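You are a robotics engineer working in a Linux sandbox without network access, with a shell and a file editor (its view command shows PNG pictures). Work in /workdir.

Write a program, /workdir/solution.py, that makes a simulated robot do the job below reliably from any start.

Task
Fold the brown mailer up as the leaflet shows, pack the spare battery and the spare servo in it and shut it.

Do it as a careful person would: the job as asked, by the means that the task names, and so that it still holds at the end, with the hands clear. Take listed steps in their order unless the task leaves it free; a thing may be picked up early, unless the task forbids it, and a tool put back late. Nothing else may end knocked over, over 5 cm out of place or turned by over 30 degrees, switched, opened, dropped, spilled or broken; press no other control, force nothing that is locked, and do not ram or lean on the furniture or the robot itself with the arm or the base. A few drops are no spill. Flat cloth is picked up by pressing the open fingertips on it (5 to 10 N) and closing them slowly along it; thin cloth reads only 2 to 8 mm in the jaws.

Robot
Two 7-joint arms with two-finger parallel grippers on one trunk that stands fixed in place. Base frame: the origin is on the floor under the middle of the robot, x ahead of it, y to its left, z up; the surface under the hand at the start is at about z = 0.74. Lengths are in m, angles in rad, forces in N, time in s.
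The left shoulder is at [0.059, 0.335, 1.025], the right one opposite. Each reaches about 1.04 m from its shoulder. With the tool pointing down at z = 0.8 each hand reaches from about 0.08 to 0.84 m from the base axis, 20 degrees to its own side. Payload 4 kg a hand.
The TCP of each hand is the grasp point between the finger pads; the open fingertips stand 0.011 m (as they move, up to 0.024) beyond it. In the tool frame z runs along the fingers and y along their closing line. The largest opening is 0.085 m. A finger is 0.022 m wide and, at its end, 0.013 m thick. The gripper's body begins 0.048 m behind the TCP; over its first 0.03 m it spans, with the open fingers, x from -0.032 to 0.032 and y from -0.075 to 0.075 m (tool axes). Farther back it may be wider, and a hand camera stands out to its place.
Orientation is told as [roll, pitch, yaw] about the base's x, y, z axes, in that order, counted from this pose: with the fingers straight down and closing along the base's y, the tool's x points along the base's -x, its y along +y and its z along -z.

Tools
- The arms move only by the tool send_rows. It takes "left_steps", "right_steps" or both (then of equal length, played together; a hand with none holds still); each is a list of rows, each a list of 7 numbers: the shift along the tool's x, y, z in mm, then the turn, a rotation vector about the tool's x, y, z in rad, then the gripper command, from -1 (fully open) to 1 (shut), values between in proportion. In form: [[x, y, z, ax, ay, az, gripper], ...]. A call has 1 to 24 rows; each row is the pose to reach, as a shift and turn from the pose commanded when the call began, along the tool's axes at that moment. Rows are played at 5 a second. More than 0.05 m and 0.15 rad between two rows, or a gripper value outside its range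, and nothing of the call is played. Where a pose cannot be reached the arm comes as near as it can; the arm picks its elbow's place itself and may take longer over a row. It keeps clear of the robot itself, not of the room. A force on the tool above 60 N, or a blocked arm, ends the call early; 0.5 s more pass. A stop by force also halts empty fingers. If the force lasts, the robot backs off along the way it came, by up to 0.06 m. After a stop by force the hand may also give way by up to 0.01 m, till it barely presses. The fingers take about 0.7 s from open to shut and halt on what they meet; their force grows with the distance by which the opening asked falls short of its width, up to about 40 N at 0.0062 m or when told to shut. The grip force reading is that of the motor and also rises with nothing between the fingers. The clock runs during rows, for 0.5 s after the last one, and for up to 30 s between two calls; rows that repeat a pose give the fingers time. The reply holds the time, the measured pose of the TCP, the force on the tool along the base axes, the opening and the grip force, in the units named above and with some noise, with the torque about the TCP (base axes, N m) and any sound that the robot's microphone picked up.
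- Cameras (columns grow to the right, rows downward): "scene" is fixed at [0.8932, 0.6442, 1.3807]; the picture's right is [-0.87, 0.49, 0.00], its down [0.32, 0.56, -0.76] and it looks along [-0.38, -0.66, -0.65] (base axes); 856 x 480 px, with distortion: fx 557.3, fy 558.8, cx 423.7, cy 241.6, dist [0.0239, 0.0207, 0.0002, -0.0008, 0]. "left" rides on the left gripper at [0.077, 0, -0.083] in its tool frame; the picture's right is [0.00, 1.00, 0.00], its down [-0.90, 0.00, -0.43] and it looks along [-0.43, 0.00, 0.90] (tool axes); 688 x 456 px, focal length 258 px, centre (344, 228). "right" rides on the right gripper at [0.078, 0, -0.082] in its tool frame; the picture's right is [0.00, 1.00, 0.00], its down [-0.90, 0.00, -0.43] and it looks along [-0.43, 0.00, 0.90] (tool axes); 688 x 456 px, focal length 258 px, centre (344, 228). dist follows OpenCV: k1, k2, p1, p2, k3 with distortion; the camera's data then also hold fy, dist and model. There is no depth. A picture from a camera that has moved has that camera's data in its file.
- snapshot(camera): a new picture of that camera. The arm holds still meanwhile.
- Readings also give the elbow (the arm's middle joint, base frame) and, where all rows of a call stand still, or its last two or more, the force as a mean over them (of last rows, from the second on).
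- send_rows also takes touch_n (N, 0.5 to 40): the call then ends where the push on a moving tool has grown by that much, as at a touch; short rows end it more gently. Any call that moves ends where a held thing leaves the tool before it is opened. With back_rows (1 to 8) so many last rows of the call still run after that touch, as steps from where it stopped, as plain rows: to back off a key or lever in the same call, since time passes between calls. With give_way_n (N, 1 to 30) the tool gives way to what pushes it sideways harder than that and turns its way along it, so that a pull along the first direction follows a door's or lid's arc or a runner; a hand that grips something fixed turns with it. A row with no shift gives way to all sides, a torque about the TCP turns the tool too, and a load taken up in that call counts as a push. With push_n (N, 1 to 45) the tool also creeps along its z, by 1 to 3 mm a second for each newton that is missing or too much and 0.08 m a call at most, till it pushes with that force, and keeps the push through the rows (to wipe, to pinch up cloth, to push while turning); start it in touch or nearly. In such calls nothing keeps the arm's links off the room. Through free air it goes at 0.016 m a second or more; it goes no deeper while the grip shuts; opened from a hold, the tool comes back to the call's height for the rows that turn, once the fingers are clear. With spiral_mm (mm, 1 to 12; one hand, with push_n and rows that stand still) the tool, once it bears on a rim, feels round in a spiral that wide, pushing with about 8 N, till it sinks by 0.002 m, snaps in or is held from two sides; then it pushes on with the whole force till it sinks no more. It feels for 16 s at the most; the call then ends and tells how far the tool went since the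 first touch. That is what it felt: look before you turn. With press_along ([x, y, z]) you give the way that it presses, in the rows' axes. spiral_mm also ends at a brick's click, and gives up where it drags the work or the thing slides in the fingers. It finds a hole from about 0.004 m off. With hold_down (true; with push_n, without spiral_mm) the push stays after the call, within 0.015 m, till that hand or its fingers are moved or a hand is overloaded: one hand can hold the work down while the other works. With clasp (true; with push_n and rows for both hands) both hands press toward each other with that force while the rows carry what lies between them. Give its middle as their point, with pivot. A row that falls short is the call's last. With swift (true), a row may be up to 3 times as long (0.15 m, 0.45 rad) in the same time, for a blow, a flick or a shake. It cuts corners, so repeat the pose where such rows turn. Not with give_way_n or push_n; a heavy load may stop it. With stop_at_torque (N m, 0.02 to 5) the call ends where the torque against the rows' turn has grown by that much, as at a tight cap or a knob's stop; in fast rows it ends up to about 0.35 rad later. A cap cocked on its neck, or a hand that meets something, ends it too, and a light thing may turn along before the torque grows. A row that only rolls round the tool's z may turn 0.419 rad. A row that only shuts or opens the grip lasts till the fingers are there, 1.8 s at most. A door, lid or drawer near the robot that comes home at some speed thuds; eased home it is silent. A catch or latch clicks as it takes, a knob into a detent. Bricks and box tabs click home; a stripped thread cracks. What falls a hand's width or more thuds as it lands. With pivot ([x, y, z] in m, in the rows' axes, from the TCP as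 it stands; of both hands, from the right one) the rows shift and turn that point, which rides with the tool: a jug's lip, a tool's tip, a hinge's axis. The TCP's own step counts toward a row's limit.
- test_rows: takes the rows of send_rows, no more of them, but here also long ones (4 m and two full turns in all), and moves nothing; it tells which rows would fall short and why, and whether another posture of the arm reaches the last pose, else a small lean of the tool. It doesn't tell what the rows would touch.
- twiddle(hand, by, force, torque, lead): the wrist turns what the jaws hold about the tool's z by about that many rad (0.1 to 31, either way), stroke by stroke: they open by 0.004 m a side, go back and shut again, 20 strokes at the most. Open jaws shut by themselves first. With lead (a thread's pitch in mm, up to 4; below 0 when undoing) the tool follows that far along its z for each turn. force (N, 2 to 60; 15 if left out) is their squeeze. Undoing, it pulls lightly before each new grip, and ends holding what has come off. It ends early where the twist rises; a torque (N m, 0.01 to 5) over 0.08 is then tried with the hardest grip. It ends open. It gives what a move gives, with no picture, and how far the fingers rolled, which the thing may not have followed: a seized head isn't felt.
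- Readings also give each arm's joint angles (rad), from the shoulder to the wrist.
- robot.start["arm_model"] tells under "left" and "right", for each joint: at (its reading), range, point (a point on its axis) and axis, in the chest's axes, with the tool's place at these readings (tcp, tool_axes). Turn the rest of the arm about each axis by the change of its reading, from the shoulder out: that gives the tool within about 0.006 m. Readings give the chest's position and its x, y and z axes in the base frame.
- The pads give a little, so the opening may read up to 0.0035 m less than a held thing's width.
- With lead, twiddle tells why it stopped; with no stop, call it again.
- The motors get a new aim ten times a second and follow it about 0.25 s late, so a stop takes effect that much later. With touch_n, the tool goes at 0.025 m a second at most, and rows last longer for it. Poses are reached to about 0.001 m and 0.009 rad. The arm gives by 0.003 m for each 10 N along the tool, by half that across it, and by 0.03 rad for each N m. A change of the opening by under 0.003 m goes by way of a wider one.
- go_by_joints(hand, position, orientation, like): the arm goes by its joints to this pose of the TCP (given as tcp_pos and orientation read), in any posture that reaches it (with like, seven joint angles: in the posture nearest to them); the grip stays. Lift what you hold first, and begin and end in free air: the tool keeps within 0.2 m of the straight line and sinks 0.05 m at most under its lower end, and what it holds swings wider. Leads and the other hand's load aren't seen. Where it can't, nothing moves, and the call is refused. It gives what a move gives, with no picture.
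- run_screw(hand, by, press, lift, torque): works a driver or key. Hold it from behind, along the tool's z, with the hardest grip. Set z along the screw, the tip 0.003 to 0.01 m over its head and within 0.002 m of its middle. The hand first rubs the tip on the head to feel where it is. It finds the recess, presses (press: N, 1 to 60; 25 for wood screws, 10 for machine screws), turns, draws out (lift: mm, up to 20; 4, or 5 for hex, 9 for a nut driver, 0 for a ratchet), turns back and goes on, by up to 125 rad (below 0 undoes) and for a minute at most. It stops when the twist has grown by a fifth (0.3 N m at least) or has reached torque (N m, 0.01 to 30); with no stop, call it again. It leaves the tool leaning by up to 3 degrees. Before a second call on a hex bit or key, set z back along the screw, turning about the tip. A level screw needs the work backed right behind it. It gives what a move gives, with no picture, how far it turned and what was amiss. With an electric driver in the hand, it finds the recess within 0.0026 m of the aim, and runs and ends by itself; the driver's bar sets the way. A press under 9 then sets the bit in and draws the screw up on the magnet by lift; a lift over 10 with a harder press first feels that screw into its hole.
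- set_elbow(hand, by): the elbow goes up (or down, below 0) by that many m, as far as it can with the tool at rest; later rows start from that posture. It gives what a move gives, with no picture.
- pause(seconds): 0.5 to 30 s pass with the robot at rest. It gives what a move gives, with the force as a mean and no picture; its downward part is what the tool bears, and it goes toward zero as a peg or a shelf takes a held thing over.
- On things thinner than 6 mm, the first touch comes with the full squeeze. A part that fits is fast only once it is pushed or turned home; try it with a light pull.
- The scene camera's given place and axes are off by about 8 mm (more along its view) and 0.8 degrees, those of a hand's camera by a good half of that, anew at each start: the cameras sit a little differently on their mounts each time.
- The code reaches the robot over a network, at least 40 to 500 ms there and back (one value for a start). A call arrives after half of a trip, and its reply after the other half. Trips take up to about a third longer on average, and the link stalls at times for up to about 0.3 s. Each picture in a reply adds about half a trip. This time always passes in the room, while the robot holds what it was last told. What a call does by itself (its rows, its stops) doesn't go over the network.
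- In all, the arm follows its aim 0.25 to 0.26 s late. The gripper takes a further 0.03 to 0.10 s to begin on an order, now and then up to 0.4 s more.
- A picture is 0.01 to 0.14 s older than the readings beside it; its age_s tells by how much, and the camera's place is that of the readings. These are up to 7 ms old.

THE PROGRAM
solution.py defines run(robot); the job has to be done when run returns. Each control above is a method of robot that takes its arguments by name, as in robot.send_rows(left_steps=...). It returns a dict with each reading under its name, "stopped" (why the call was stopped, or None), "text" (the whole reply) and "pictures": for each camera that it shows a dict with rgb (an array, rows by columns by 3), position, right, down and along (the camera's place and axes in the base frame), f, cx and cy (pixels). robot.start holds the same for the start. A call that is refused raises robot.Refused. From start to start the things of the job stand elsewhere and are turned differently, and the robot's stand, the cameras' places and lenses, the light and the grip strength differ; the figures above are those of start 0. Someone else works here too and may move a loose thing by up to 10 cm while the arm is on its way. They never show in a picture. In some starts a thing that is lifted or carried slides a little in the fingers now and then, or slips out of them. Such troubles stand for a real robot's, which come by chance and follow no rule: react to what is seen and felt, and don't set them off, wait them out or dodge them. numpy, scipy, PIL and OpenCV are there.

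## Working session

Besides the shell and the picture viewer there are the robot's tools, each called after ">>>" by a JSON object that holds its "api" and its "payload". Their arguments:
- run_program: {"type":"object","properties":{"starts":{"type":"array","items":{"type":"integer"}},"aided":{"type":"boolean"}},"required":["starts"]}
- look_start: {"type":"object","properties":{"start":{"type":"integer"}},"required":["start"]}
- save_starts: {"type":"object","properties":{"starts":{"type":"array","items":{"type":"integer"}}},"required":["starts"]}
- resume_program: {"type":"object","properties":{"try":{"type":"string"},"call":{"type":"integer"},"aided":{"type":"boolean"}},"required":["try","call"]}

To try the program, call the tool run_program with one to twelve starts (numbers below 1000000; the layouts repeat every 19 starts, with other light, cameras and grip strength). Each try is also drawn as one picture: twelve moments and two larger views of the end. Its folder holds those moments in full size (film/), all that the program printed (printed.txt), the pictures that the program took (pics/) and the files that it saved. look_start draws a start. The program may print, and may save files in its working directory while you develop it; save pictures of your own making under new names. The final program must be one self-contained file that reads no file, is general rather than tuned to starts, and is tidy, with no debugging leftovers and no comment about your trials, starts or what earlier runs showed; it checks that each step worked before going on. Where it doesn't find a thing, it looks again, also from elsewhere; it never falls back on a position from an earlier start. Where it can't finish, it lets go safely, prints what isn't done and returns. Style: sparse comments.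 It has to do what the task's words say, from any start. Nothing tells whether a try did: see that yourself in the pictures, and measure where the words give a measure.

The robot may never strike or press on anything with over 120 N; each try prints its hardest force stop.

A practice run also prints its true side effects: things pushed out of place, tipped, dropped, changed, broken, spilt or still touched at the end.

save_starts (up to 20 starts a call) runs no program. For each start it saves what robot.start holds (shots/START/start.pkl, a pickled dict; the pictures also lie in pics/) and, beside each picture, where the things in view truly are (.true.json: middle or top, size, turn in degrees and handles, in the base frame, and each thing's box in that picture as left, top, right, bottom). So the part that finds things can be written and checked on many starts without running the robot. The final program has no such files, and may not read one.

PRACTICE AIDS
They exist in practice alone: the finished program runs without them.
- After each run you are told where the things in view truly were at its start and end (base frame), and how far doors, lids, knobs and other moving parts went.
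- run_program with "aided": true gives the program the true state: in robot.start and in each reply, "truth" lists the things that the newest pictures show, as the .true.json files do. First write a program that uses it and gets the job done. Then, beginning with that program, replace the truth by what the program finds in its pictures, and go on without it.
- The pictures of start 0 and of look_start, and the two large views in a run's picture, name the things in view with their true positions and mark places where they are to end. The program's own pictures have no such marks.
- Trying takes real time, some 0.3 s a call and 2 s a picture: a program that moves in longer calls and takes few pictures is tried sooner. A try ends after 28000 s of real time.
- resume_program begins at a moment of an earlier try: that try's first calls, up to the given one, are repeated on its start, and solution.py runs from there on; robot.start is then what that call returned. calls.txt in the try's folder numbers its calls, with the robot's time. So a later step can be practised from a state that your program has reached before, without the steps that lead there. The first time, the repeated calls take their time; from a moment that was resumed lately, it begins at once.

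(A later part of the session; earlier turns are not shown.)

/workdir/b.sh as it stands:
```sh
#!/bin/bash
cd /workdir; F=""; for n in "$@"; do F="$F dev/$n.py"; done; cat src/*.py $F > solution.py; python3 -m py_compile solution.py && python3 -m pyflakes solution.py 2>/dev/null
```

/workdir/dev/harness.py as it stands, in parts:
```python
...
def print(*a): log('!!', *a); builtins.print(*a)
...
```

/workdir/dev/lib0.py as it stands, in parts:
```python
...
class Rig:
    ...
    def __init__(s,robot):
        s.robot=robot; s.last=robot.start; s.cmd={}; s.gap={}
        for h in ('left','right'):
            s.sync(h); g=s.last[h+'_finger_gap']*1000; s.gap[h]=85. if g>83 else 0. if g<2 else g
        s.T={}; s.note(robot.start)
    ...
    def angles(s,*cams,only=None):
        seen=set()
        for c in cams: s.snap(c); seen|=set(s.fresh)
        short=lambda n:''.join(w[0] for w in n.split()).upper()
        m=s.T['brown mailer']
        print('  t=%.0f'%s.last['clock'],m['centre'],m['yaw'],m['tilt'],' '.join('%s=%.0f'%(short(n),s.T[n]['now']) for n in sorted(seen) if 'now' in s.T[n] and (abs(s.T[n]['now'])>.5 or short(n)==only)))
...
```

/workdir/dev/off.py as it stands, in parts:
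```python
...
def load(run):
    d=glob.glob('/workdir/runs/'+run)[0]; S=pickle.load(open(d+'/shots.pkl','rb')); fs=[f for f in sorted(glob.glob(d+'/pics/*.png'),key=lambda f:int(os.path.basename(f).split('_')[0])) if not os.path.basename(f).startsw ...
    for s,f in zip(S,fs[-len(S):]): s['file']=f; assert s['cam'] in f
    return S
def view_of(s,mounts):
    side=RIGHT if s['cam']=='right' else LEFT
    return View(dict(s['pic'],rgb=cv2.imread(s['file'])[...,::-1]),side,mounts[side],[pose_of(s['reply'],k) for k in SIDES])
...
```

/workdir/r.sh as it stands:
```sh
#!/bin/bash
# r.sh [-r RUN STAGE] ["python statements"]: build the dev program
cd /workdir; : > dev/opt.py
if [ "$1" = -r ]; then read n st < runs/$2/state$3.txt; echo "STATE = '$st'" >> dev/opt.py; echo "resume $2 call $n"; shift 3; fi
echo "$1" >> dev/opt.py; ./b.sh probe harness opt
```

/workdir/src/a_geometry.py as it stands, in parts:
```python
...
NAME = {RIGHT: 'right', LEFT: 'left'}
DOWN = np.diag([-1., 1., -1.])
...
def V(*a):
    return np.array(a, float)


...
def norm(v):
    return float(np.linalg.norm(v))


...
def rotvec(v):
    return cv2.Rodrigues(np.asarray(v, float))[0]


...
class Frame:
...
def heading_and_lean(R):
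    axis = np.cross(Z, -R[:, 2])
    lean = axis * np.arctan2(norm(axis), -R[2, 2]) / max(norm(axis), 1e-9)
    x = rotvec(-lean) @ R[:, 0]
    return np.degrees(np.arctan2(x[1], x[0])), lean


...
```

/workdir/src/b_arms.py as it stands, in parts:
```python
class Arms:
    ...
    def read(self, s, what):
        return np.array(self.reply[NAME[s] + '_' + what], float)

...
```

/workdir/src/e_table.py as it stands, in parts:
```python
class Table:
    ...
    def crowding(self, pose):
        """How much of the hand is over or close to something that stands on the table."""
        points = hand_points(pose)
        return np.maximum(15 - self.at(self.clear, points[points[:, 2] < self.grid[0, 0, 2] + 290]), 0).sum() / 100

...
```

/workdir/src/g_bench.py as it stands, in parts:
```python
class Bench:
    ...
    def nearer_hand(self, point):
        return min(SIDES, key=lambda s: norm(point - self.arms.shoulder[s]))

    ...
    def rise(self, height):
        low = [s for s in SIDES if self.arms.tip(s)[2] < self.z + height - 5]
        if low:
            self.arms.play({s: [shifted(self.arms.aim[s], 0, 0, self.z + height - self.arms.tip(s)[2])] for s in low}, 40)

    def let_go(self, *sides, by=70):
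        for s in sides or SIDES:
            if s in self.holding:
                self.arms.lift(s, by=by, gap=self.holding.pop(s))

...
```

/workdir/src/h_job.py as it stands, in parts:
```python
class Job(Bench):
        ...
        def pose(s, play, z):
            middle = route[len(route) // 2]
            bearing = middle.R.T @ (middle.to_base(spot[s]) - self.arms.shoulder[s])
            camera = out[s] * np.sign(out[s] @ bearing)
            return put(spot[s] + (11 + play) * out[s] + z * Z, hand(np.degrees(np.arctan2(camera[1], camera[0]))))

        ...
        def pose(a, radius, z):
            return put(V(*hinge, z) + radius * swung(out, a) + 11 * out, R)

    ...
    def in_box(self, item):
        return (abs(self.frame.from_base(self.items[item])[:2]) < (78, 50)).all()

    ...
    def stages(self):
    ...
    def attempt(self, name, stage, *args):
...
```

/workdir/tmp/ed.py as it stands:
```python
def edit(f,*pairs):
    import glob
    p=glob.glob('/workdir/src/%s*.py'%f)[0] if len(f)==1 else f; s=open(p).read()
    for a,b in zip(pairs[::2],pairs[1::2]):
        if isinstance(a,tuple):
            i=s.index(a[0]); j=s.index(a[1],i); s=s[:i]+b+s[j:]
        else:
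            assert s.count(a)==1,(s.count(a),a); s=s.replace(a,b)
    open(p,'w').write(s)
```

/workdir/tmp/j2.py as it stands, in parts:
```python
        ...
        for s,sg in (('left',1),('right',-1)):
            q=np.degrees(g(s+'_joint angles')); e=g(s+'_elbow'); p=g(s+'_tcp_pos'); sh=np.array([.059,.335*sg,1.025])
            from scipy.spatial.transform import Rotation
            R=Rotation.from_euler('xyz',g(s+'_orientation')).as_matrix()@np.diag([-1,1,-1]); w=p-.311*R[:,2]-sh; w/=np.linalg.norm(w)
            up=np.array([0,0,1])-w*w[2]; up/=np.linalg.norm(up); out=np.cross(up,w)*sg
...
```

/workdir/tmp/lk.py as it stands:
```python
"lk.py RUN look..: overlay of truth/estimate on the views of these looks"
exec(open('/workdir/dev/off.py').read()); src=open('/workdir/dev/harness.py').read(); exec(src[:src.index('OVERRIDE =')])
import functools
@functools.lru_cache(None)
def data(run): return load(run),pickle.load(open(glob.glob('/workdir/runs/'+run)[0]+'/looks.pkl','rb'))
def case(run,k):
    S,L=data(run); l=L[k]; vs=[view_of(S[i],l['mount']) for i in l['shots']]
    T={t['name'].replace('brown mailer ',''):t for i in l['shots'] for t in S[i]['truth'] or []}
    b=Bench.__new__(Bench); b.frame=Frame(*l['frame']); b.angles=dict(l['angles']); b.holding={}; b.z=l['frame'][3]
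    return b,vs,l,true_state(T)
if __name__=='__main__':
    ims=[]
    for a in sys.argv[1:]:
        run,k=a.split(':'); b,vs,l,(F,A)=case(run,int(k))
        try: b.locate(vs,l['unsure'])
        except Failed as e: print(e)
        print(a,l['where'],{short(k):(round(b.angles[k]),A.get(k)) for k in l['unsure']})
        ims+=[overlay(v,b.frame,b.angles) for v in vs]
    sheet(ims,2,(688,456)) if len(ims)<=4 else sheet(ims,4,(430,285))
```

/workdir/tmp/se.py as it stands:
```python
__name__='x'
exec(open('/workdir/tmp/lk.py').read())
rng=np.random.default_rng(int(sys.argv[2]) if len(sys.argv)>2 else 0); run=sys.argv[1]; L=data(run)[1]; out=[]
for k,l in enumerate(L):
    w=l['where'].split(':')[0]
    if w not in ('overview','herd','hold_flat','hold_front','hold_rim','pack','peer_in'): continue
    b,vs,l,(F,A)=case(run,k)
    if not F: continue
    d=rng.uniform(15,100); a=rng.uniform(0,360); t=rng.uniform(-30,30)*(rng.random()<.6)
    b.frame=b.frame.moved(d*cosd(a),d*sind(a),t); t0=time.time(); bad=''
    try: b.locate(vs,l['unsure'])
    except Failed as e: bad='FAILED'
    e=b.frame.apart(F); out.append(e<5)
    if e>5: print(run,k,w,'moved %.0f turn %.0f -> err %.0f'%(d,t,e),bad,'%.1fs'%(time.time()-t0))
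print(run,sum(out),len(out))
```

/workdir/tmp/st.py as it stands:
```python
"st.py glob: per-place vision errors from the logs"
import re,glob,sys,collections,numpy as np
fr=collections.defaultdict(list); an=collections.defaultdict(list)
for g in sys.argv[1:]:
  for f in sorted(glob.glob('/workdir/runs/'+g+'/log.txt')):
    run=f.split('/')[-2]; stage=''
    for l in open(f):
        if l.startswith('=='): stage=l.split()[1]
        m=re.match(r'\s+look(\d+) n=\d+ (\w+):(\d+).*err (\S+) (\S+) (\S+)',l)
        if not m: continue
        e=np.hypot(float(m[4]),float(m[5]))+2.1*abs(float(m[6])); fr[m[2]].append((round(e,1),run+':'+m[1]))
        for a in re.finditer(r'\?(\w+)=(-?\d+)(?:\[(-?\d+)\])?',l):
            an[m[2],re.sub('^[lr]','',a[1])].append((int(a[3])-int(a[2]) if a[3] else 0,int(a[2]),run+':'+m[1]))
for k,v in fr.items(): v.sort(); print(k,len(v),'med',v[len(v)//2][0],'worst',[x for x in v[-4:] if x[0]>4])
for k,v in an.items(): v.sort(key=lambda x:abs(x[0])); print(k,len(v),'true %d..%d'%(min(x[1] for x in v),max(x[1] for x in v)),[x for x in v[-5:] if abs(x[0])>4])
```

```bash
cd /workdir/tmp; python3 - <<'E'
from ed import edit
edit('a',"local - boxes.max(1)).max(2).min()","local - boxes.max(1)).max(2).min(initial=100)")
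E
cat > fake.py <<'E'
"fake.py RUN [p_fail]: runs the whole job on a kinematic stand-in, to catch Python errors"
exec(open('/workdir/dev/off.py').read())
run_=sys.argv[1]; PF=float(sys.argv[2]) if len(sys.argv)>2 else 0; rng=np.random.default_rng(int(sys.argv[3]) if len(sys.argv)>3 else 0)
S=load(run_); st=pickle.load(open('/workdir/shots/%d/start.pkl'%(int(run_.split('start')[1])%19),'rb'))
class Fake:
    class Refused(Exception): pass
    def __init__(s): s.start=dict(st); s.r=dict(st); s.rows=0; s.g={k:85 for k in SIDES}
    def put(s,n,p,R): s.r[n+'_tcp_pos']=p/1000; s.r[n+'_orientation']=Rotation.from_matrix(R@DOWN).as_euler('xyz')
    def send_rows(s,**k):
        s.r=dict(s.r,text='heard a click',stopped=None); f=sys._getframe(3).f_code.co_name
        for q in SIDES:
            rows=k.get(NAME[q]+'_steps')
            if rows:
                a=np.array([[0]*7]+rows); assert len(rows)<=24 and np.linalg.norm(np.diff(a[:,:3],axis=0),axis=1).max()<=50 and np.isfinite(a).all()
                p,R,_=job.arms.aim[q]; s.put(NAME[q],p+R@a[-1,:3],R@rotvec(a[-1,3:6])); g=(1-a[-1,6])*42.5
                s.r[NAME[q]+'_finger_gap']=max(g,30*(f=='pick' or bool(job.carried)))/1000; n=len(rows)
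        s.rows+=n
        if f=='survey' and 'touch_n' in k: s.r['stopped']='touch'; p=s.r[NAME[job.nearer_hand(job.frame.origin)]+'_tcp_pos']; p[2]=.767
        elif rng.random()<PF: s.r['stopped']='force'
        return s.r
    def pause(s,seconds): s.rows+=5*seconds; return s.r
    def set_elbow(s,**k): return s.r
    def go_by_joints(s,hand,position,orientation,like): s.r=dict(s.r,**{hand+'_tcp_pos':position,hand+'_orientation':orientation}); return s.r
USUAL={'front':(22,86),'tuck':(20,52),'inner':(28,50),'outer':(50,),'back':(76,)}
class J(Job):
    n=0
    def view(self,s):
        self.n+=1; return view_of(S[min(self.n-1,5)],self.mount)
    def locate(self,views,unsure):
        for k,(lo,hi) in unsure.items():
            a=self.angles.get(k,0); u=USUAL.get(k if isinstance(k,str) else k[0],())
            self.angles[k]=a if a>45 else next((x for x in u if a<x<=hi),a)
    def find_items(self,views):
        if not self.items: Job.find_items(self,views)
    def set_down(self,s,item,pose): Job.set_down(self,s,item,pose); self.items[item]=V(*pose[0][:2],752); print('  parked',item,pose[0],'crowding %.1f'%self.table.crowding(pose))
    def pick(self,s,item,pose): print('  pick',item,pose[0],'heading %.0f crowding %.1f'%(heading_and_lean(pose[1])[0],self.table.crowding(pose))); Job.pick(self,s,item,pose)
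def find_grip(view,item,near): return Frame(*job.items[item][:2],job.frame.yaw+(0 if job.in_box(item) else 127),740),0
job=J(Fake()); stages=job.stages(); t0=time.time()
while stages and job.attempt(*stages[0]): stages.pop(0)
job.let_go(); job.rise(230); print(run_,'left',len(stages),'rows',job.arms.robot.rows,'cpu %.0f'%(time.time()-t0))
E
python3 fake.py 059_start9 2>&1 | tail -20;  python3 fake.py 059_start21 .01 2>&1 | tail -20
```

```text
  pick servo [ 391.3 -159.3  769.3] heading 13 crowding 0.0
  parked servo [ 521.2 -302.2  769.3] crowding 0.0
  pick battery [415.3 -51.3 769.3] heading 13 crowding 0.0
  parked battery [263.3 -51.3 769.3] crowding 0.0
  pick battery [261.2 -48.6 769.3] heading 127 crowding 0.0
  pick servo [ 519.2 -299.5  769.3] heading 127 crowding 0.0
059_start9 left 0 rows 3608.5 cpu 31
  pick servo [ 477.3 -142.   769.3] heading 144 crowding 0.0
  parked servo [ 541.3 -194.   769.3] crowding 0.0
  pick battery [ 325.3 -206.   769.3] heading 144 crowding 0.0
  parked battery [ 337.3 -266.   769.3] crowding 0.0
  pick battery [ 335.3 -263.4  769.3] heading 127 crowding 0.0
  pick servo [ 539.3 -191.4  769.3] heading 127 crowding 0.0
packing the servo: the hand met something over the servo
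  pick servo [ 539.3 -191.4  769.3] heading 127 crowding 0.0
059_start21 left 0 rows 3361.5 cpu 26
```

```bash
cd /workdir/tmp; python3 - <<'E'
from ed import edit
edit('h',"[(-140, 68, 0), (140, 68, 0), (0, 265, 0)]","[(-140, 68, 0), (140, 68, 0), (0, 265, 0), (0, -125, 0)]")
E
(python3 fake.py 059_start9 2>&1 | tail -20 &  python3 fake.py 060_start43 .02 1 2>&1 | tail -20; wait); cd ..; ./r.sh "OVERRIDE=False"
```

```text
  pick battery [415.3 -51.3 769.3] heading 13 crowding 0.0
  parked battery [ 521.2 -302.2  769.3] crowding 0.0
  pick servo [ 391.3 -159.3  769.3] heading 13 crowding 0.0
  parked servo [ 630.2 -418.8  769.3] crowding 0.0
  pick battery [ 519.2 -299.5  769.3] heading 127 crowding 0.0
  pick servo [ 624.2 -419.2  768.7] heading 127 crowding 0.4
059_start9 left 0 rows 3614.5 cpu 32
  pick battery [512.4 -64.7 769.3] heading 83 crowding 0.0
  parked battery [ 584.4 -144.7  769.3] crowding 0.0
  pick servo [ 376.4 -108.7  769.3] heading 83 crowding 0.0
  parked servo [ 536.4 -212.7  769.3] crowding 0.0
  pick battery [ 585.6 -141.6  769.3] heading 69 crowding 0.0
  parked battery [ 605.2 -156.9  769.3] crowding 0.0
the front wall: the hands were stopped while sliding the mailer: force
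the front wall: the right hand was stopped (force)
the left side: the left hand was stopped (force)
the left side: the right hand was stopped (force)
  pick battery [ 607.2 -159.5  769.3] heading -53 crowding 0.0
packing the battery: a hand did not get to its place (force)
  pick servo [ 534.4 -210.   769.3] heading 127 crowding 0.0
shutting the lid: a hand did not get to its place (force)
060_start43 left 0 rows 4646.5 cpu 45
```

>>> {"api": "run_program", "payload": {"starts": [38,39,42,43,46,48,49,50,51,52,53,55], "aided": true}}

```text
start 38: the program ran to its end; ended at 904 s after 413 calls; force stops 0; side effects: none; picture: runs/061_start38/film.png
truly, at the start (base frame, m): brown mailer middle [0.591, 0.149, 0.741], turned -142.0 degrees; spare battery middle [0.586, -0.105, 0.748], turned 123.0 degrees; brown mailer inside top [0.593, 0.146, 0.743], turned -142.0 degrees; spare servo middle [0.492, -0.068, 0.749], turned 160.0 degrees; brown mailer front wall middle [0.547, 0.207, 0.741], turned to 0.0 degrees (shut 90.0, open 0.0); brown mailer right front ear middle [0.472, 0.148, 0.741], turned to -0.0 degrees (shut 90.0, open 0.0); brown mailer left front ear middle [0.623, 0.264, 0.741], turned to -0.0 degrees (shut 90.0, open 0.0); brown mailer right lid wing middle [0.611, -0.017, 0.741], turned to 0.0 degrees (shut 90.0, open 0.0); brown mailer right outer wall middle [0.508, 0.085, 0.741], turned to -0.0 degrees (shut 90.0, open 0.0); brown mailer right wall top middle [0.484, 0.067, 0.741], turned to -0.0 degrees (shut 90.0, open 0.0); red plug middle [0.446, -0.38, 0.746], turned -45.0 degrees; brown mailer left outer wall middle [0.674, 0.214, 0.741], turned to -0.0 degrees (shut 90.0, open 0.0); brown mailer right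 back ear middle [0.559, 0.035, 0.741], turned to 0.0 degrees (shut 90.0, open 0.0); brown mailer right inner wall middle [0.461, 0.05, 0.741], turned to -0.0 degrees (shut 90.0, open 0.0); brown mailer left wall top middle [0.698, 0.232, 0.741], turned to -0.0 degrees (shut 90.0, open 0.0); yellow plug middle [0.489, -0.42, 0.746], turned -45.0 degrees
truly, at the end (base frame, m): brown mailer middle [0.438, 0.008, 0.741], turned -90.0 degrees; brown mailer left wall top middle [0.437, 0.083, 0.794], turned to 94.0 degrees (shut 90.0, open 0.0); brown mailer right wall top middle [0.438, -0.068, 0.794], turned to 94.0 degrees (shut 90.0, open 0.0); brown mailer left front ear middle [0.408, 0.083, 0.768], turned to 89.5 degrees (shut 90.0, open 0.0); brown mailer right front ear middle [0.409, -0.068, 0.768], turned to 89.4 degrees (shut 90.0, open 0.0); brown mailer left outer wall middle [0.437, 0.086, 0.768], turned to 89.5 degrees (shut 90.0, open 0.0); brown mailer right outer wall middle [0.438, -0.071, 0.768], turned to 89.5 degrees (shut 90.0, open 0.0); brown mailer left lid wing middle [0.438, 0.073, 0.773], turned to 93.7 degrees (shut 90.0, open 0.0); brown mailer left inner wall middle [0.437, 0.079, 0.768], turned to 85.3 degrees (shut 90.0, open 0.0); brown mailer right lid wing middle [0.439, -0.057, 0.773], turned to 97.7 degrees (shut 90.0, open 0.0); brown mailer right inner wall middle [0.438, -0.064, 0.768], turned to 85.2 degrees (shut 90.0, open 0.0); brown mailer lid middle [0.438, 0.008, 0.792], turned to 91.5 degrees (shut 90.0, open 0.0); brown mailer front wall middle [0.389, 0.007, 0.768], turned to 84.6 degrees (shut 90.0, open 0.0); brown mailer tuck flap middle [0.394, 0.007, 0.767], turned to 87.8 degrees (shut 90.0, open 0.0); brown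 mailer back wall middle [0.483, 0.008, 0.768], turned to 91.4 degrees (shut 90.0, open 0.0); red plug middle [0.446, -0.38, 0.746], turned -45.0 degrees
truly, parts that move: brown mailer front wall turns from 90 (shut) to 0 (open) degrees: 0 at the start, 0 to 143.3 on the way, 84.6 at the end; brown mailer right front ear turns from 90 (shut) to 0 (open) degrees: -0 at the start, -19.8 to 166.8 on the way, 89.4 at the end; brown mailer left front ear turns from 90 (shut) to 0 (open) degrees: -0 at the start, -19.8 to 165.6 on the way, 89.5 at the end; brown mailer right lid wing turns from 90 (shut) to 0 (open) degrees: 0 at the start, 0 to 166.7 on the way, 97.7 at the end; brown mailer right outer wall turns from 90 (shut) to 0 (open) degrees: -0 at the start, -0 to 90.5 on the way, 89.5 at the end; brown mailer right wall top turns from 90 (shut) to 0 (open) degrees: -0 at the start, -0 to 98 on the way, 94 at the end; brown mailer left outer wall turns from 90 (shut) to 0 (open) degrees: -0 at the start, -3 to 90.7 on the way, 89.5 at the end; brown mailer right back ear turns from 90 (shut) to 0 (open) degrees: 0 at the start, 0 to 155.4 on the way, 89.4 at the end
packing the servo: the servo does not lie well in the box

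start 39: the program ran to its end; ended at 911 s after 381 calls; force stops 0; side effects: none; picture: runs/061_start39/film.png
truly, at the start (base frame, m): brown mailer middle [0.347, 0.021, 0.741], turned -122.0 degrees; spare battery middle [0.392, -0.21, 0.748], turned -49.0 degrees; brown mailer inside top [0.35, 0.019, 0.743], turned -122.0 degrees; spare servo middle [0.307, -0.291, 0.749], turned -175.0 degrees; brown mailer left back ear middle [0.458, 0.064, 0.741], turned to 0.0 degrees (shut 90.0, open 0.0); brown mailer left inner wall middle [0.434, 0.16, 0.741], turned to -0.0 degrees (shut 90.0, open 0.0); brown mailer left wall top middle [0.419, 0.136, 0.741], turned to -0.0 degrees (shut 90.0, open 0.0); brown mailer left lid wing middle [0.515, 0.017, 0.741], turned to 0.0 degrees (shut 90.0, open 0.0); red plug middle [0.584, -0.453, 0.746], turned 0.0 degrees; brown mailer left outer wall middle [0.403, 0.11, 0.741], turned to -0.0 degrees (shut 90.0, open 0.0); yellow plug middle [0.643, -0.451, 0.746], turned 0.0 degrees; mailer leaflet middle [0.739, -0.023, 0.873], turned -87.0 degrees; brown mailer back wall middle [0.409, -0.018, 0.741], turned to -0.0 degrees (shut 90.0, open 0.0); brown mailer lid middle [0.469, -0.056, 0.741], turned to -0.0 degrees (shut 90.0, open 0.0); brown mailer left front ear middle [0.337, 0.14, 0.741], turned to -0.0 degrees (shut 90.0, open 0.0); blue plug middle [0.703, -0.451, 0.746], turned 0.0 degrees
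truly, at the end (base frame, m): brown mailer middle [0.445, 0.005, 0.741], turned -88.0 degrees; brown mailer right wall top middle [0.448, -0.071, 0.794], turned to 93.9 degrees (shut 90.0, open 0.0); brown mailer left wall top middle [0.443, 0.08, 0.794], turned to 94.1 degrees (shut 90.0, open 0.0); brown mailer right front ear middle [0.419, -0.071, 0.768], turned to 89.4 degrees (shut 90.0, open 0.0); brown mailer left front ear middle [0.414, 0.079, 0.768], turned to 89.4 degrees (shut 90.0, open 0.0); brown mailer right outer wall middle [0.448, -0.074, 0.768], turned to 89.5 degrees (shut 90.0, open 0.0); brown mailer left outer wall middle [0.443, 0.083, 0.768], turned to 89.5 degrees (shut 90.0, open 0.0); brown mailer right lid wing middle [0.449, -0.06, 0.773], turned to 96.0 degrees (shut 90.0, open 0.0); brown mailer right inner wall middle [0.448, -0.067, 0.768], turned to 85.3 degrees (shut 90.0, open 0.0); brown mailer left lid wing middle [0.444, 0.069, 0.773], turned to 96.4 degrees (shut 90.0, open 0.0); brown mailer left inner wall middle [0.443, 0.076, 0.768], turned to 85.1 degrees (shut 90.0, open 0.0); brown mailer lid middle [0.446, 0.005, 0.792], turned to 91.5 degrees (shut 90.0, open 0.0); brown mailer front wall middle [0.396, 0.003, 0.768], turned to 84.7 degrees (shut 90.0, open 0.0); brown mailer tuck flap middle [0.401, 0.003, 0.767], turned to 87.9 degrees (shut 90.0, open 0.0); brown mailer back wall middle [0.491, 0.006, 0.768], turned to 91.4 degrees (shut 90.0, open 0.0); plug-in relay middle [0.348, 0.468, 0.755], turned -97.0 degrees
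truly, parts that move: brown mailer left back ear turns from 90 (shut) to 0 (open) degrees: 0 at the start, -0.6 to 158.1 on the way, 89.4 at the end; brown mailer left inner wall turns from 90 (shut) to 0 (open) degrees: -0 at the start, -0 to 110.5 on the way, 85.1 at the end; brown mailer left wall top turns from 90 (shut) to 0 (open) degrees: -0 at the start, -0 to 94.8 on the way, 94.1 at the end; brown mailer left lid wing turns from 90 (shut) to 0 (open) degrees: 0 at the start, 0 to 163.3 on the way, 96.4 at the end; brown mailer left outer wall turns from 90 (shut) to 0 (open) degrees: -0 at the start, -0.2 to 90.7 on the way, 89.5 at the end; brown mailer back wall turns from 90 (shut) to 0 (open) degrees: -0 at the start, -0 to 134 on the way, 91.4 at the end; brown mailer lid turns from 90 (shut) to 0 (open) degrees: -0 at the start, -2.6 to 91.5 on the way, 91.5 at the end; brown mailer left front ear turns from 90 (shut) to 0 (open) degrees: -0 at the start, -25.1 to 164.7 on the way, 89.4 at the end

start 42: the program ran to its end; ended at 933 s after 406 calls; force stops 0; side effects: none; picture: runs/061_start42/film.png
truly, at the start (base frame, m): brown mailer middle [0.303, 0.11, 0.741], turned -65.0 degrees; spare battery middle [0.462, -0.087, 0.748], turned -65.0 degrees; brown mailer inside top [0.306, 0.111, 0.743], turned -65.0 degrees; spare servo middle [0.471, -0.178, 0.749], turned -15.0 degrees; brown mailer tuck flap middle [0.494, 0.2, 0.741], turned to -0.0 degrees (shut 90.0, open 0.0); red plug middle [0.584, -0.303, 0.746], turned 0.0 degrees; brown mailer left lid wing middle [0.397, 0.249, 0.741], turned to 0.0 degrees (shut 90.0, open 0.0); brown mailer lid middle [0.433, 0.171, 0.741], turned to -0.0 degrees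 (shut 90.0, open 0.0); yellow plug middle [0.643, -0.301, 0.746], turned 0.0 degrees; brown mailer left back ear middle [0.327, 0.226, 0.741], turned to 0.0 degrees (shut 90.0, open 0.0); brown mailer back wall middle [0.369, 0.141, 0.741], turned to -0.0 degrees (shut 90.0, open 0.0); mailer leaflet middle [0.736, 0.174, 0.873], turned -79.0 degrees; brown mailer right lid wing middle [0.47, 0.094, 0.741], turned to 0.0 degrees (shut 90.0, open 0.0); brown mailer right inner wall middle [0.373, -0.038, 0.741], turned to -0.0 degrees (shut 90.0, open 0.0); blue plug middle [0.703, -0.301, 0.746], turned 0.0 degrees; brown mailer right wall top middle [0.36, -0.012, 0.741], turned to -0.0 degrees (shut 90.0, open 0.0)
truly, at the end (base frame, m): brown mailer right wall top middle [0.447, -0.068, 0.794], turned to 93.6 degrees (shut 90.0, open 0.0); brown mailer left wall top middle [0.441, 0.083, 0.794], turned to 94.0 degrees (shut 90.0, open 0.0); brown mailer right front ear middle [0.418, -0.069, 0.768], turned to 89.4 degrees (shut 90.0, open 0.0); brown mailer left front ear middle [0.412, 0.081, 0.768], turned to 89.4 degrees (shut 90.0, open 0.0); brown mailer left outer wall middle [0.441, 0.086, 0.768], turned to 89.5 degrees (shut 90.0, open 0.0); brown mailer right outer wall middle [0.447, -0.071, 0.768], turned to 89.5 degrees (shut 90.0, open 0.0); brown mailer right lid wing middle [0.448, -0.058, 0.773], turned to 93.7 degrees (shut 90.0, open 0.0); brown mailer left lid wing middle [0.443, 0.073, 0.773], turned to 96.2 degrees (shut 90.0, open 0.0); brown mailer right inner wall middle [0.447, -0.064, 0.768], turned to 85.6 degrees (shut 90.0, open 0.0); brown mailer left inner wall middle [0.441, 0.079, 0.768], turned to 85.2 degrees (shut 90.0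, open 0.0); brown mailer lid middle [0.444, 0.008, 0.792], turned to 91.6 degrees (shut 90.0, open 0.0); brown mailer front wall middle [0.395, 0.006, 0.768], turned to 84.6 degrees (shut 90.0, open 0.0); brown mailer tuck flap middle [0.4, 0.006, 0.767], turned to 87.8 degrees (shut 90.0, open 0.0); brown mailer back wall middle [0.49, 0.01, 0.768], turned to 91.3 degrees (shut 90.0, open 0.0); red plug middle [0.584, -0.303, 0.746], turned 0.0 degrees; yellow plug middle [0.643, -0.301, 0.746], turned 0.0 degrees
truly, parts that move: brown mailer tuck flap turns from 90 (shut) to 0 (open) degrees: -0 at the start, -33.3 to 99.7 on the way, 87.8 at the end; brown mailer left lid wing turns from 90 (shut) to 0 (open) degrees: 0 at the start, 0 to 163.1 on the way, 96.2 at the end; brown mailer lid turns from 90 (shut) to 0 (open) degrees: -0 at the start, -4.1 to 91.6 on the way, 91.6 at the end; brown mailer left back ear turns from 90 (shut) to 0 (open) degrees: 0 at the start, -0.3 to 160.2 on the way, 89.4 at the end; brown mailer back wall turns from 90 (shut) to 0 (open) degrees: -0 at the start, -0 to 133 on the way, 91.3 at the end; brown mailer right lid wing turns from 90 (shut) to 0 (open) degrees: 0 at the start, 0 to 159.2 on the way, 93.7 at the end; brown mailer right inner wall turns from 90 (shut) to 0 (open) degrees: -0 at the start, -0 to 109.3 on the way, 85.6 at the end; brown mailer right wall top turns from 90 (shut) to 0 (open) degrees: -0 at the start, -0.4 to 98 on the way, 93.6 at the end

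start 43: the program ran to its end; ended at 870 s after 401 calls; force stops 0; side effects: none; picture: runs/061_start43/film.png
truly, at the start (base frame, m): brown mailer middle [0.46, 0.119, 0.741], turned 46.0 degrees; spare battery middle [0.513, -0.066, 0.748], turned -126.0 degrees; brown mailer inside top [0.457, 0.122, 0.743], turned 46.0 degrees; spare servo middle [0.374, -0.11, 0.749], turned -179.0 degrees; brown mailer right back ear middle [0.475, 0.237, 0.741], turned to 0.0 degrees (shut 90.0, open 0.0); brown mailer right outer wall middle [0.533, 0.194, 0.741], turned to -0.0 degrees (shut 90.0, open 0.0); brown mailer right wall top middle [0.554, 0.216, 0.741], turned to -0.0 degrees (shut 90.0, open 0.0); brown mailer right lid wing middle [0.416, 0.281, 0.741], turned to 0.0 degrees (shut 90.0, open 0.0); brown mailer right inner wall middle [0.574, 0.236, 0.741], turned to -0.0 degrees (shut 90.0, open 0.0); brown mailer back wall middle [0.407, 0.17, 0.741], turned to -0.0 degrees (shut 90.0, open 0.0); brown mailer lid middle [0.356, 0.22, 0.741], turned to -0.0 degrees (shut 90.0, open 0.0); brown mailer right front ear middle [0.577, 0.137, 0.741], turned to -0.0 degrees (shut 90.0, open 0.0); brown mailer front wall middle [0.512, 0.068, 0.741], turned to 0.0 degrees (shut 90.0, open 0.0); brown mailer tuck flap middle [0.308, 0.267, 0.741], turned to -0.0 degrees (shut 90.0, open 0.0); brown mailer left front ear middle [0.445, 0.001, 0.741], turned to -0.0 degrees (shut 90.0, open 0.0); brown mailer left back ear middle [0.342, 0.101, 0.741], turned to 0.0 degrees (shut 90.0, open 0.0)
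truly, at the end (base frame, m): brown mailer middle [0.443, 0.012, 0.741], turned -89.0 degrees; brown mailer left wall top middle [0.442, 0.087, 0.794], turned to 94.0 degrees (shut 90.0, open 0.0); brown mailer right wall top middle [0.443, -0.063, 0.794], turned to 93.9 degrees (shut 90.0, open 0.0); brown mailer left front ear middle [0.413, 0.087, 0.768], turned to 89.4 degrees (shut 90.0, open 0.0); brown mailer right front ear middle [0.414, -0.063, 0.768], turned to 89.4 degrees (shut 90.0, open 0.0); brown mailer left outer wall middle [0.442, 0.091, 0.768], turned to 89.5 degrees (shut 90.0, open 0.0); brown mailer right outer wall middle [0.443, -0.066, 0.768], turned to 89.5 degrees (shut 90.0, open 0.0); brown mailer left lid wing middle [0.443, 0.076, 0.774], turned to 98.5 degrees (shut 90.0, open 0.0); brown mailer left inner wall middle [0.442, 0.083, 0.768], turned to 85.2 degrees (shut 90.0, open 0.0); brown mailer right lid wing middle [0.444, -0.054, 0.773], turned to 93.9 degrees (shut 90.0, open 0.0); brown mailer right inner wall middle [0.443, -0.059, 0.768], turned to 85.3 degrees (shut 90.0, open 0.0); brown mailer lid middle [0.443, 0.012, 0.792], turned to 91.5 degrees (shut 90.0, open 0.0); brown mailer front wall middle [0.394, 0.012, 0.768], turned to 84.6 degrees (shut 90.0, open 0.0); brown mailer tuck flap middle [0.399, 0.012, 0.767], turned to 87.8 degrees (shut 90.0, open 0.0); brown mailer back wall middle [0.488, 0.012, 0.768], turned to 91.4 degrees (shut 90.0, open 0.0); red plug middle [0.684, -0.353, 0.746], turned 0.0 degrees
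truly, parts that move: brown mailer right back ear turns from 90 (shut) to 0 (open) degrees: 0 at the start, 0 to 154.2 on the way, 89.4 at the end; brown mailer right outer wall turns from 90 (shut) to 0 (open) degrees: -0 at the start, -1.6 to 90.5 on the way, 89.5 at the end; brown mailer right wall top turns from 90 (shut) to 0 (open) degrees: -0 at the start, -0.4 to 98 on the way, 93.9 at the end; brown mailer right lid wing turns from 90 (shut) to 0 (open) degrees: 0 at the start, 0 to 160.1 on the way, 93.9 at the end; brown mailer right inner wall turns from 90 (shut) to 0 (open) degrees: -0 at the start, -0 to 109.8 on the way, 85.3 at the end; brown mailer back wall turns from 90 (shut) to 0 (open) degrees: -0 at the start, -0 to 133.8 on the way, 91.4 at the end; brown mailer lid turns from 90 (shut) to 0 (open) degrees: -0 at the start, -1.3 to 91.6 on the way, 91.5 at the end; brown mailer right front ear turns from 90 (shut) to 0 (open) degrees: -0 at the start, -26.1 to 161.7 on the way, 89.4 at the end

start 46: the program ran to its end; ended at 878 s after 411 calls; force stops 0; side effects: none; picture: runs/061_start46/film.png
truly, at the start (base frame, m): brown mailer middle [0.363, 0.096, 0.741], turned -106.0 degrees; spare battery middle [0.561, -0.059, 0.748], turned 131.0 degrees; brown mailer inside top [0.367, 0.095, 0.743], turned -106.0 degrees; spare servo middle [0.434, -0.165, 0.749], turned -67.0 degrees; red plug middle [0.634, -0.303, 0.746], turned 0.0 degrees; brown mailer right lid wing middle [0.478, -0.027, 0.741], turned to 0.0 degrees (shut 90.0, open 0.0); brown mailer left back ear middle [0.458, 0.167, 0.741], turned to 0.0 degrees (shut 90.0, open 0.0); brown mailer left outer wall middle [0.392, 0.197, 0.741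], turned to -0.0 degrees (shut 90.0, open 0.0); brown mailer left wall top middle [0.401, 0.225, 0.741], turned to -0.0 degrees (shut 90.0, open 0.0); yellow plug middle [0.693, -0.301, 0.746], turned 0.0 degrees; brown mailer right back ear middle [0.406, -0.015, 0.741], turned to 0.0 degrees (shut 90.0, open 0.0); brown mailer back wall middle [0.434, 0.075, 0.741], turned to -0.0 degrees (shut 90.0, open 0.0); brown mailer left inner wall middle [0.409, 0.253, 0.741], turned to -0.0 degrees (shut 90.0, open 0.0); brown mailer left lid wing middle [0.526, 0.138, 0.741], turned to 0.0 degrees (shut 90.0, open 0.0); brown mailer left front ear middle [0.321, 0.207, 0.741], turned to -0.0 degrees (shut 90.0, open 0.0); brown mailer lid middle [0.502, 0.056, 0.741], turned to -0.0 degrees (shut 90.0, open 0.0)
truly, at the end (base frame, m): brown mailer middle [0.452, 0.007, 0.741], turned -89.0 degrees; brown mailer right wall top middle [0.453, -0.068, 0.794], turned to 93.9 degrees (shut 90.0, open 0.0); brown mailer left wall top middle [0.45, 0.082, 0.794], turned to 94.1 degrees (shut 90.0, open 0.0); brown mailer right front ear middle [0.424, -0.069, 0.768], turned to 89.4 degrees (shut 90.0, open 0.0); brown mailer left front ear middle [0.421, 0.081, 0.768], turned to 89.5 degrees (shut 90.0, open 0.0); brown mailer right outer wall middle [0.453, -0.072, 0.768], turned to 89.5 degrees (shut 90.0, open 0.0); brown mailer left outer wall middle [0.45, 0.085, 0.768], turned to 89.5 degrees (shut 90.0, open 0.0); brown mailer right lid wing middle [0.454, -0.058, 0.773], turned to 95.7 degrees (shut 90.0, open 0.0); brown mailer right inner wall middle [0.453, -0.065, 0.768], turned to 85.3 degrees (shut 90.0, open 0.0); brown mailer left lid wing middle [0.452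, 0.072, 0.773], turned to 94.5 degrees (shut 90.0, open 0.0); brown mailer left inner wall middle [0.45, 0.078, 0.768], turned to 85.1 degrees (shut 90.0, open 0.0); brown mailer lid middle [0.452, 0.007, 0.792], turned to 91.6 degrees (shut 90.0, open 0.0); brown mailer front wall middle [0.403, 0.006, 0.768], turned to 84.6 degrees (shut 90.0, open 0.0); brown mailer tuck flap middle [0.408, 0.006, 0.767], turned to 87.7 degrees (shut 90.0, open 0.0); brown mailer back wall middle [0.498, 0.008, 0.768], turned to 91.3 degrees (shut 90.0, open 0.0); red plug middle [0.634, -0.303, 0.746], turned 0.0 degrees
truly, parts that move: brown mailer right lid wing turns from 90 (shut) to 0 (open) degrees: 0 at the start, 0 to 162.7 on the way, 95.7 at the end; brown mailer left back ear turns from 90 (shut) to 0 (open) degrees: 0 at the start, 0 to 159.3 on the way, 89.4 at the end; brown mailer left outer wall turns from 90 (shut) to 0 (open) degrees: -0 at the start, -0.2 to 90.8 on the way, 89.5 at the end; brown mailer left wall top turns from 90 (shut) to 0 (open) degrees: -0 at the start, -0 to 94.8 on the way, 94.1 at the end; brown mailer right back ear turns from 90 (shut) to 0 (open) degrees: 0 at the start, 0 to 156.9 on the way, 89.4 at the end; brown mailer back wall turns from 90 (shut) to 0 (open) degrees: -0 at the start, -0 to 133.1 on the way, 91.3 at the end; brown mailer left inner wall turns from 90 (shut) to 0 (open) degrees: -0 at the start, -0 to 109.8 on the way, 85.1 at the end; brown mailer left lid wing turns from 90 (shut) to 0 (open) degrees: 0 at the start, 0 to 163.8 on the way, 94.5 at the end
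packing the servo: the servo was not gripped

start 48: the program ran to its end; ended at 884 s after 403 calls; force stops 0; side effects: none; picture: runs/061_start48/film.png
truly, at the start (base frame, m): brown mailer middle [0.308, 0.11, 0.741], turned -86.0 degrees; spare battery middle [0.344, -0.134, 0.748], turned 128.0 degrees; brown mailer inside top [0.312, 0.11, 0.743], turned -86.0 degrees; spare servo middle [0.422, -0.116, 0.749], turned 81.0 degrees; brown mailer left lid wing middle [0.447, 0.205, 0.741], turned to 0.0 degrees (shut 90.0, open 0.0); brown mailer tuck flap middle [0.52, 0.124, 0.741], turned to -0.0 degrees (shut 90.0, open 0.0); brown mailer left back ear middle [0.373, 0.209, 0.741], turned to 0.0 degrees (shut 90.0, open 0.0); brown mailer lid middle [0.452, 0.119, 0.741], turned to -0.0 degrees (shut 90.0, open 0.0); brown mailer right lid wing middle [0.458, 0.034, 0.741], turned to 0.0 degrees (shut 90.0, open 0.0); brown mailer left inner wall middle [0.298, 0.274, 0.741], turned to -0.0 degrees (shut 90.0, open 0.0); red plug middle [0.584, -0.353, 0.746], turned 0.0 degrees; brown mailer left wall top middle [0.299, 0.245, 0.741], turned to -0.0 degrees (shut 90.0, open 0.0); brown mailer back wall middle [0.381, 0.115, 0.741], turned to -0.0 degrees (shut 90.0, open 0.0); mailer leaflet middle [0.759, 0.074, 0.873], turned -84.0 degrees; brown mailer right back ear middle [0.385, 0.02, 0.741], turned to 0.0 degrees (shut 90.0, open 0.0); brown mailer left outer wall middle [0.301, 0.215, 0.741], turned to -0.0 degrees (shut 90.0, open 0.0)
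truly, at the end (base frame, m): brown mailer middle [0.445, 0.009, 0.741], turned -90.0 degrees; brown mailer left wall top middle [0.445, 0.084, 0.794], turned to 94.0 degrees (shut 90.0, open 0.0); brown mailer right wall top middle [0.445, -0.066, 0.794], turned to 93.6 degrees (shut 90.0, open 0.0); brown mailer left front ear middle [0.416, 0.084, 0.768], turned to 89.5 degrees (shut 90.0, open 0.0); brown mailer right front ear middle [0.416, -0.066, 0.768], turned to 89.4 degrees (shut 90.0, open 0.0); brown mailer left outer wall middle [0.445, 0.087, 0.768], turned to 89.5 degrees (shut 90.0, open 0.0); brown mailer right outer wall middle [0.445, -0.07, 0.768], turned to 89.5 degrees (shut 90.0, open 0.0); brown mailer left lid wing middle [0.446, 0.074, 0.773], turned to 97.0 degrees (shut 90.0, open 0.0); brown mailer left inner wall middle [0.445, 0.08, 0.768], turned to 85.2 degrees (shut 90.0, open 0.0); brown mailer right lid wing middle [0.446, -0.057, 0.773], turned to 95.0 degrees (shut 90.0, open 0.0); brown mailer right inner wall middle [0.445, -0.063, 0.768], turned to 85.6 degrees (shut 90.0, open 0.0); brown mailer lid middle [0.445, 0.009, 0.792], turned to 91.5 degrees (shut 90.0, open 0.0); brown mailer front wall middle [0.396, 0.009, 0.768], turned to 84.7 degrees (shut 90.0, open 0.0); brown mailer tuck flap middle [0.401, 0.009, 0.767], turned to 87.8 degrees (shut 90.0, open 0.0); brown mailer back wall middle [0.491, 0.009, 0.768], turned to 91.4 degrees (shut 90.0, open 0.0); red plug middle [0.584, -0.353, 0.746], turned 0.0 degrees
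truly, parts that move: brown mailer left lid wing turns from 90 (shut) to 0 (open) degrees: 0 at the start, 0 to 166 on the way, 97 at the end; brown mailer tuck flap turns from 90 (shut) to 0 (open) degrees: -0 at the start, -33.9 to 104.2 on the way, 87.8 at the end; brown mailer left back ear turns from 90 (shut) to 0 (open) degrees: 0 at the start, -0.2 to 159.5 on the way, 89.4 at the end; brown mailer lid turns from 90 (shut) to 0 (open) degrees: -0 at the start, -4.7 to 91.5 on the way, 91.5 at the end; brown mailer right lid wing turns from 90 (shut) to 0 (open) degrees: 0 at the start, 0 to 161.1 on the way, 95 at the end; brown mailer left inner wall turns from 90 (shut) to 0 (open) degrees: -0 at the start, -0 to 110.7 on the way, 85.2 at the end; brown mailer left wall top turns from 90 (shut) to 0 (open) degrees: -0 at the start, -0 to 94.3 on the way, 94 at the end; brown mailer back wall turns from 90 (shut) to 0 (open) degrees: -0 at the start, -0 to 134.2 on the way, 91.4 at the end

start 49: the program ran to its end; ended at 1007 s after 396 calls; force stops 0; side effects: none; picture: runs/061_start49/film.png
truly, at the start (base frame, m): brown mailer middle [0.448, 0.18, 0.741], turned -113.0 degrees; spare battery middle [0.478, -0.064, 0.748], turned -105.0 degrees; brown mailer inside top [0.451, 0.179, 0.743], turned -113.0 degrees; spare servo middle [0.477, -0.156, 0.749], turned 72.0 degrees; brown mailer front wall middle [0.381, 0.209, 0.741], turned to 0.0 degrees (shut 90.0, open 0.0); brown mailer right lid wing middle [0.547, 0.044, 0.741], turned to 0.0 degrees (shut 90.0, open 0.0); brown mailer left front ear middle [0.419, 0.295, 0.741], turned to -0.0 degrees (shut 90.0, open 0.0); brown mailer right front ear middle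 [0.345, 0.121, 0.741], turned to -0.0 degrees (shut 90.0, open 0.0); brown mailer back wall middle [0.515, 0.151, 0.741], turned to -0.0 degrees (shut 90.0, open 0.0); brown mailer left outer wall middle [0.489, 0.277, 0.741], turned to -0.0 degrees (shut 90.0, open 0.0); brown mailer right outer wall middle [0.407, 0.084, 0.741], turned to -0.0 degrees (shut 90.0, open 0.0); brown mailer right back ear middle [0.476, 0.065, 0.741], turned to 0.0 degrees (shut 90.0, open 0.0); brown mailer left wall top middle [0.501, 0.304, 0.741], turned to -0.0 degrees (shut 90.0, open 0.0); brown mailer right inner wall middle [0.384, 0.029, 0.741], turned to -0.0 degrees (shut 90.0, open 0.0); brown mailer right wall top middle [0.395, 0.056, 0.741], turned to -0.0 degrees (shut 90.0, open 0.0); brown mailer left back ear middle [0.551, 0.239, 0.741], turned to 0.0 degrees (shut 90.0, open 0.0)
truly, at the end (base frame, m): brown mailer middle [0.443, 0.01, 0.741], turned -90.0 degrees; brown mailer left wall top middle [0.444, 0.086, 0.794], turned to 93.9 degrees (shut 90.0, open 0.0); brown mailer right wall top middle [0.443, -0.065, 0.794], turned to 93.8 degrees (shut 90.0, open 0.0); brown mailer right front ear middle [0.414, -0.065, 0.768], turned to 89.4 degrees (shut 90.0, open 0.0); brown mailer left front ear middle [0.414, 0.086, 0.768], turned to 89.5 degrees (shut 90.0, open 0.0); brown mailer left outer wall middle [0.444, 0.089, 0.768], turned to 89.5 degrees (shut 90.0, open 0.0); brown mailer right outer wall middle [0.443, -0.068, 0.768], turned to 89.5 degrees (shut 90.0, open 0.0); brown mailer left lid wing middle [0.445, 0.076, 0.773], turned to 95.8 degrees (shut 90.0, open 0.0); brown mailer left inner wall middle [0.443, 0.082, 0.768], turned to 85.3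 degrees (shut 90.0, open 0.0); brown mailer right lid wing middle [0.444, -0.055, 0.773], turned to 96.2 degrees (shut 90.0, open 0.0); brown mailer right inner wall middle [0.443, -0.061, 0.768], turned to 85.4 degrees (shut 90.0, open 0.0); brown mailer lid middle [0.444, 0.01, 0.792], turned to 91.5 degrees (shut 90.0, open 0.0); brown mailer front wall middle [0.394, 0.011, 0.768], turned to 84.6 degrees (shut 90.0, open 0.0); brown mailer tuck flap middle [0.399, 0.011, 0.767], turned to 87.9 degrees (shut 90.0, open 0.0); brown mailer back wall middle [0.489, 0.01, 0.768], turned to 91.4 degrees (shut 90.0, open 0.0); red plug middle [0.684, -0.353, 0.746], turned 0.0 degrees
truly, parts that move: brown mailer front wall turns from 90 (shut) to 0 (open) degrees: 0 at the start, 0 to 143.9 on the way, 84.6 at the end; brown mailer right lid wing turns from 90 (shut) to 0 (open) degrees: 0 at the start, 0 to 162.6 on the way, 96.2 at the end; brown mailer left front ear turns from 90 (shut) to 0 (open) degrees: -0 at the start, -21.5 to 167.9 on the way, 89.5 at the end; brown mailer right front ear turns from 90 (shut) to 0 (open) degrees: -0 at the start, -21.5 to 163.7 on the way, 89.4 at the end; brown mailer back wall turns from 90 (shut) to 0 (open) degrees: -0 at the start, -0.1 to 134.2 on the way, 91.4 at the end; brown mailer left outer wall turns from 90 (shut) to 0 (open) degrees: -0 at the start, -0 to 90.8 on the way, 89.5 at the end; brown mailer right outer wall turns from 90 (shut) to 0 (open) degrees: -0 at the start, -3.6 to 90.6 on the way, 89.5 at the end; brown mailer right back ear turns from 90 (shut) to 0 (open) degrees: 0 at the start, 0 to 155.8 on the way, 89.4 at the end

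start 50: the program ran to its end; ended at 877 s after 414 calls; force stops 0; side effects: none; picture: runs/061_start50/film.png
truly, at the start (base frame, m): brown mailer middle [0.492, 0.153, 0.741], turned -64.0 degrees; spare battery middle [0.541, -0.124, 0.748], turned -129.0 degrees; brown mailer inside top [0.496, 0.155, 0.743], turned -64.0 degrees; spare servo middle [0.386, -0.077, 0.749], turned -43.0 degrees; brown mailer left back ear middle [0.514, 0.27, 0.741], turned to 0.0 degrees (shut 90.0, open 0.0); brown mailer left outer wall middle [0.445, 0.247, 0.741], turned to -0.0 degrees (shut 90.0, open 0.0); brown mailer back wall middle [0.558, 0.186, 0.741], turned to -0.0 degrees (shut 90.0, open 0.0); brown mailer left wall top middle [0.432, 0.274, 0.741], turned to -0.0 degrees (shut 90.0, open 0.0); brown mailer left inner wall middle [0.419, 0.3, 0.741], turned to -0.0 degrees (shut 90.0, open 0.0); brown mailer left front ear middle [0.386, 0.206, 0.741], turned to -0.0 degrees (shut 90.0, open 0.0); brown mailer left lid wing middle [0.583, 0.295, 0.741], turned to 0.0 degrees (shut 90.0, open 0.0); brown mailer front wall middle [0.427, 0.121, 0.741], turned to 0.0 degrees (shut 90.0, open 0.0); brown mailer lid middle [0.621, 0.218, 0.741], turned to -0.0 degrees (shut 90.0, open 0.0); brown mailer right back ear middle [0.598, 0.1, 0.741], turned to 0.0 degrees (shut 90.0, open 0.0); brown mailer right outer wall middle [0.539, 0.059, 0.741], turned to -0.0 degrees (shut 90.0, open 0.0); brown mailer right lid wing middle [0.66, 0.141, 0.741], turned to 0.0 degrees (shut 90.0, open 0.0)
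truly, at the end (base frame, m): brown mailer middle [0.449, 0.013, 0.741], turned -91.0 degrees; brown mailer right wall top middle [0.448, -0.062, 0.794], turned to 93.6 degrees (shut 90.0, open 0.0); brown mailer left wall top middle [0.45, 0.088, 0.794], turned to 94.0 degrees (shut 90.0, open 0.0); brown mailer right front ear middle [0.419, -0.062, 0.768], turned to 89.3 degrees (shut 90.0, open 0.0); brown mailer left front ear middle [0.421, 0.088, 0.768], turned to 89.3 degrees (shut 90.0, open 0.0); brown mailer right outer wall middle [0.448, -0.066, 0.768], turned to 89.4 degrees (shut 90.0, open 0.0); brown mailer left outer wall middle [0.45, 0.091, 0.768], turned to 89.4 degrees (shut 90.0, open 0.0); brown mailer right inner wall middle [0.448, -0.059, 0.768], turned to 85.6 degrees (shut 90.0, open 0.0); brown mailer left inner wall middle [0.45, 0.084, 0.768], turned to 85.2 degrees (shut 90.0, open 0.0); brown mailer right lid wing middle [0.455, -0.052, 0.773], turned to 95.7 degrees (shut 90.0, open 0.0); brown mailer left lid wing middle [0.457, 0.078, 0.773], turned to 96.1 degrees (shut 90.0, open 0.0); brown mailer lid middle [0.455, 0.013, 0.792], turned to 98.2 degrees (shut 90.0, open 0.0); brown mailer front wall middle [0.4, 0.013, 0.768], turned to 84.7 degrees (shut 90.0, open 0.0); brown mailer tuck flap middle [0.408, 0.013, 0.767], turned to 80.3 degrees (shut 90.0, open 0.0); brown mailer back wall middle [0.498, 0.012, 0.768], turned to 84.7 degrees (shut 90.0, open 0.0); red plug middle [0.684, -0.353, 0.746], turned 0.0 degrees
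truly, parts that move: brown mailer left back ear turns from 90 (shut) to 0 (open) degrees: 0 at the start, 0 to 159.3 on the way, 89.3 at the end; brown mailer left outer wall turns from 90 (shut) to 0 (open) degrees: -0 at the start, -0.2 to 90.6 on the way, 89.4 at the end; brown mailer back wall turns from 90 (shut) to 0 (open) degrees: -0 at the start, -0.1 to 133.7 on the way, 84.7 at the end; brown mailer left wall top turns from 90 (shut) to 0 (open) degrees: -0 at the start, -0 to 94.3 on the way, 94 at the end; brown mailer left inner wall turns from 90 (shut) to 0 (open) degrees: -0 at the start, -0 to 109.7 on the way, 85.2 at the end; brown mailer left front ear turns from 90 (shut) to 0 (open) degrees: -0 at the start, -23.6 to 163.7 on the way, 89.3 at the end; brown mailer left lid wing turns from 90 (shut) to 0 (open) degrees: 0 at the start, 0 to 163.3 on the way, 96.1 at the end; brown mailer front wall turns from 90 (shut) to 0 (open) degrees: 0 at the start, 0 to 144.7 on the way, 84.7 at the end
shutting the lid: the lid did not stay shut

start 51: the program ran to its end; ended at 929 s after 424 calls; force stops 0; side effects: none; picture: runs/061_start51/film.png
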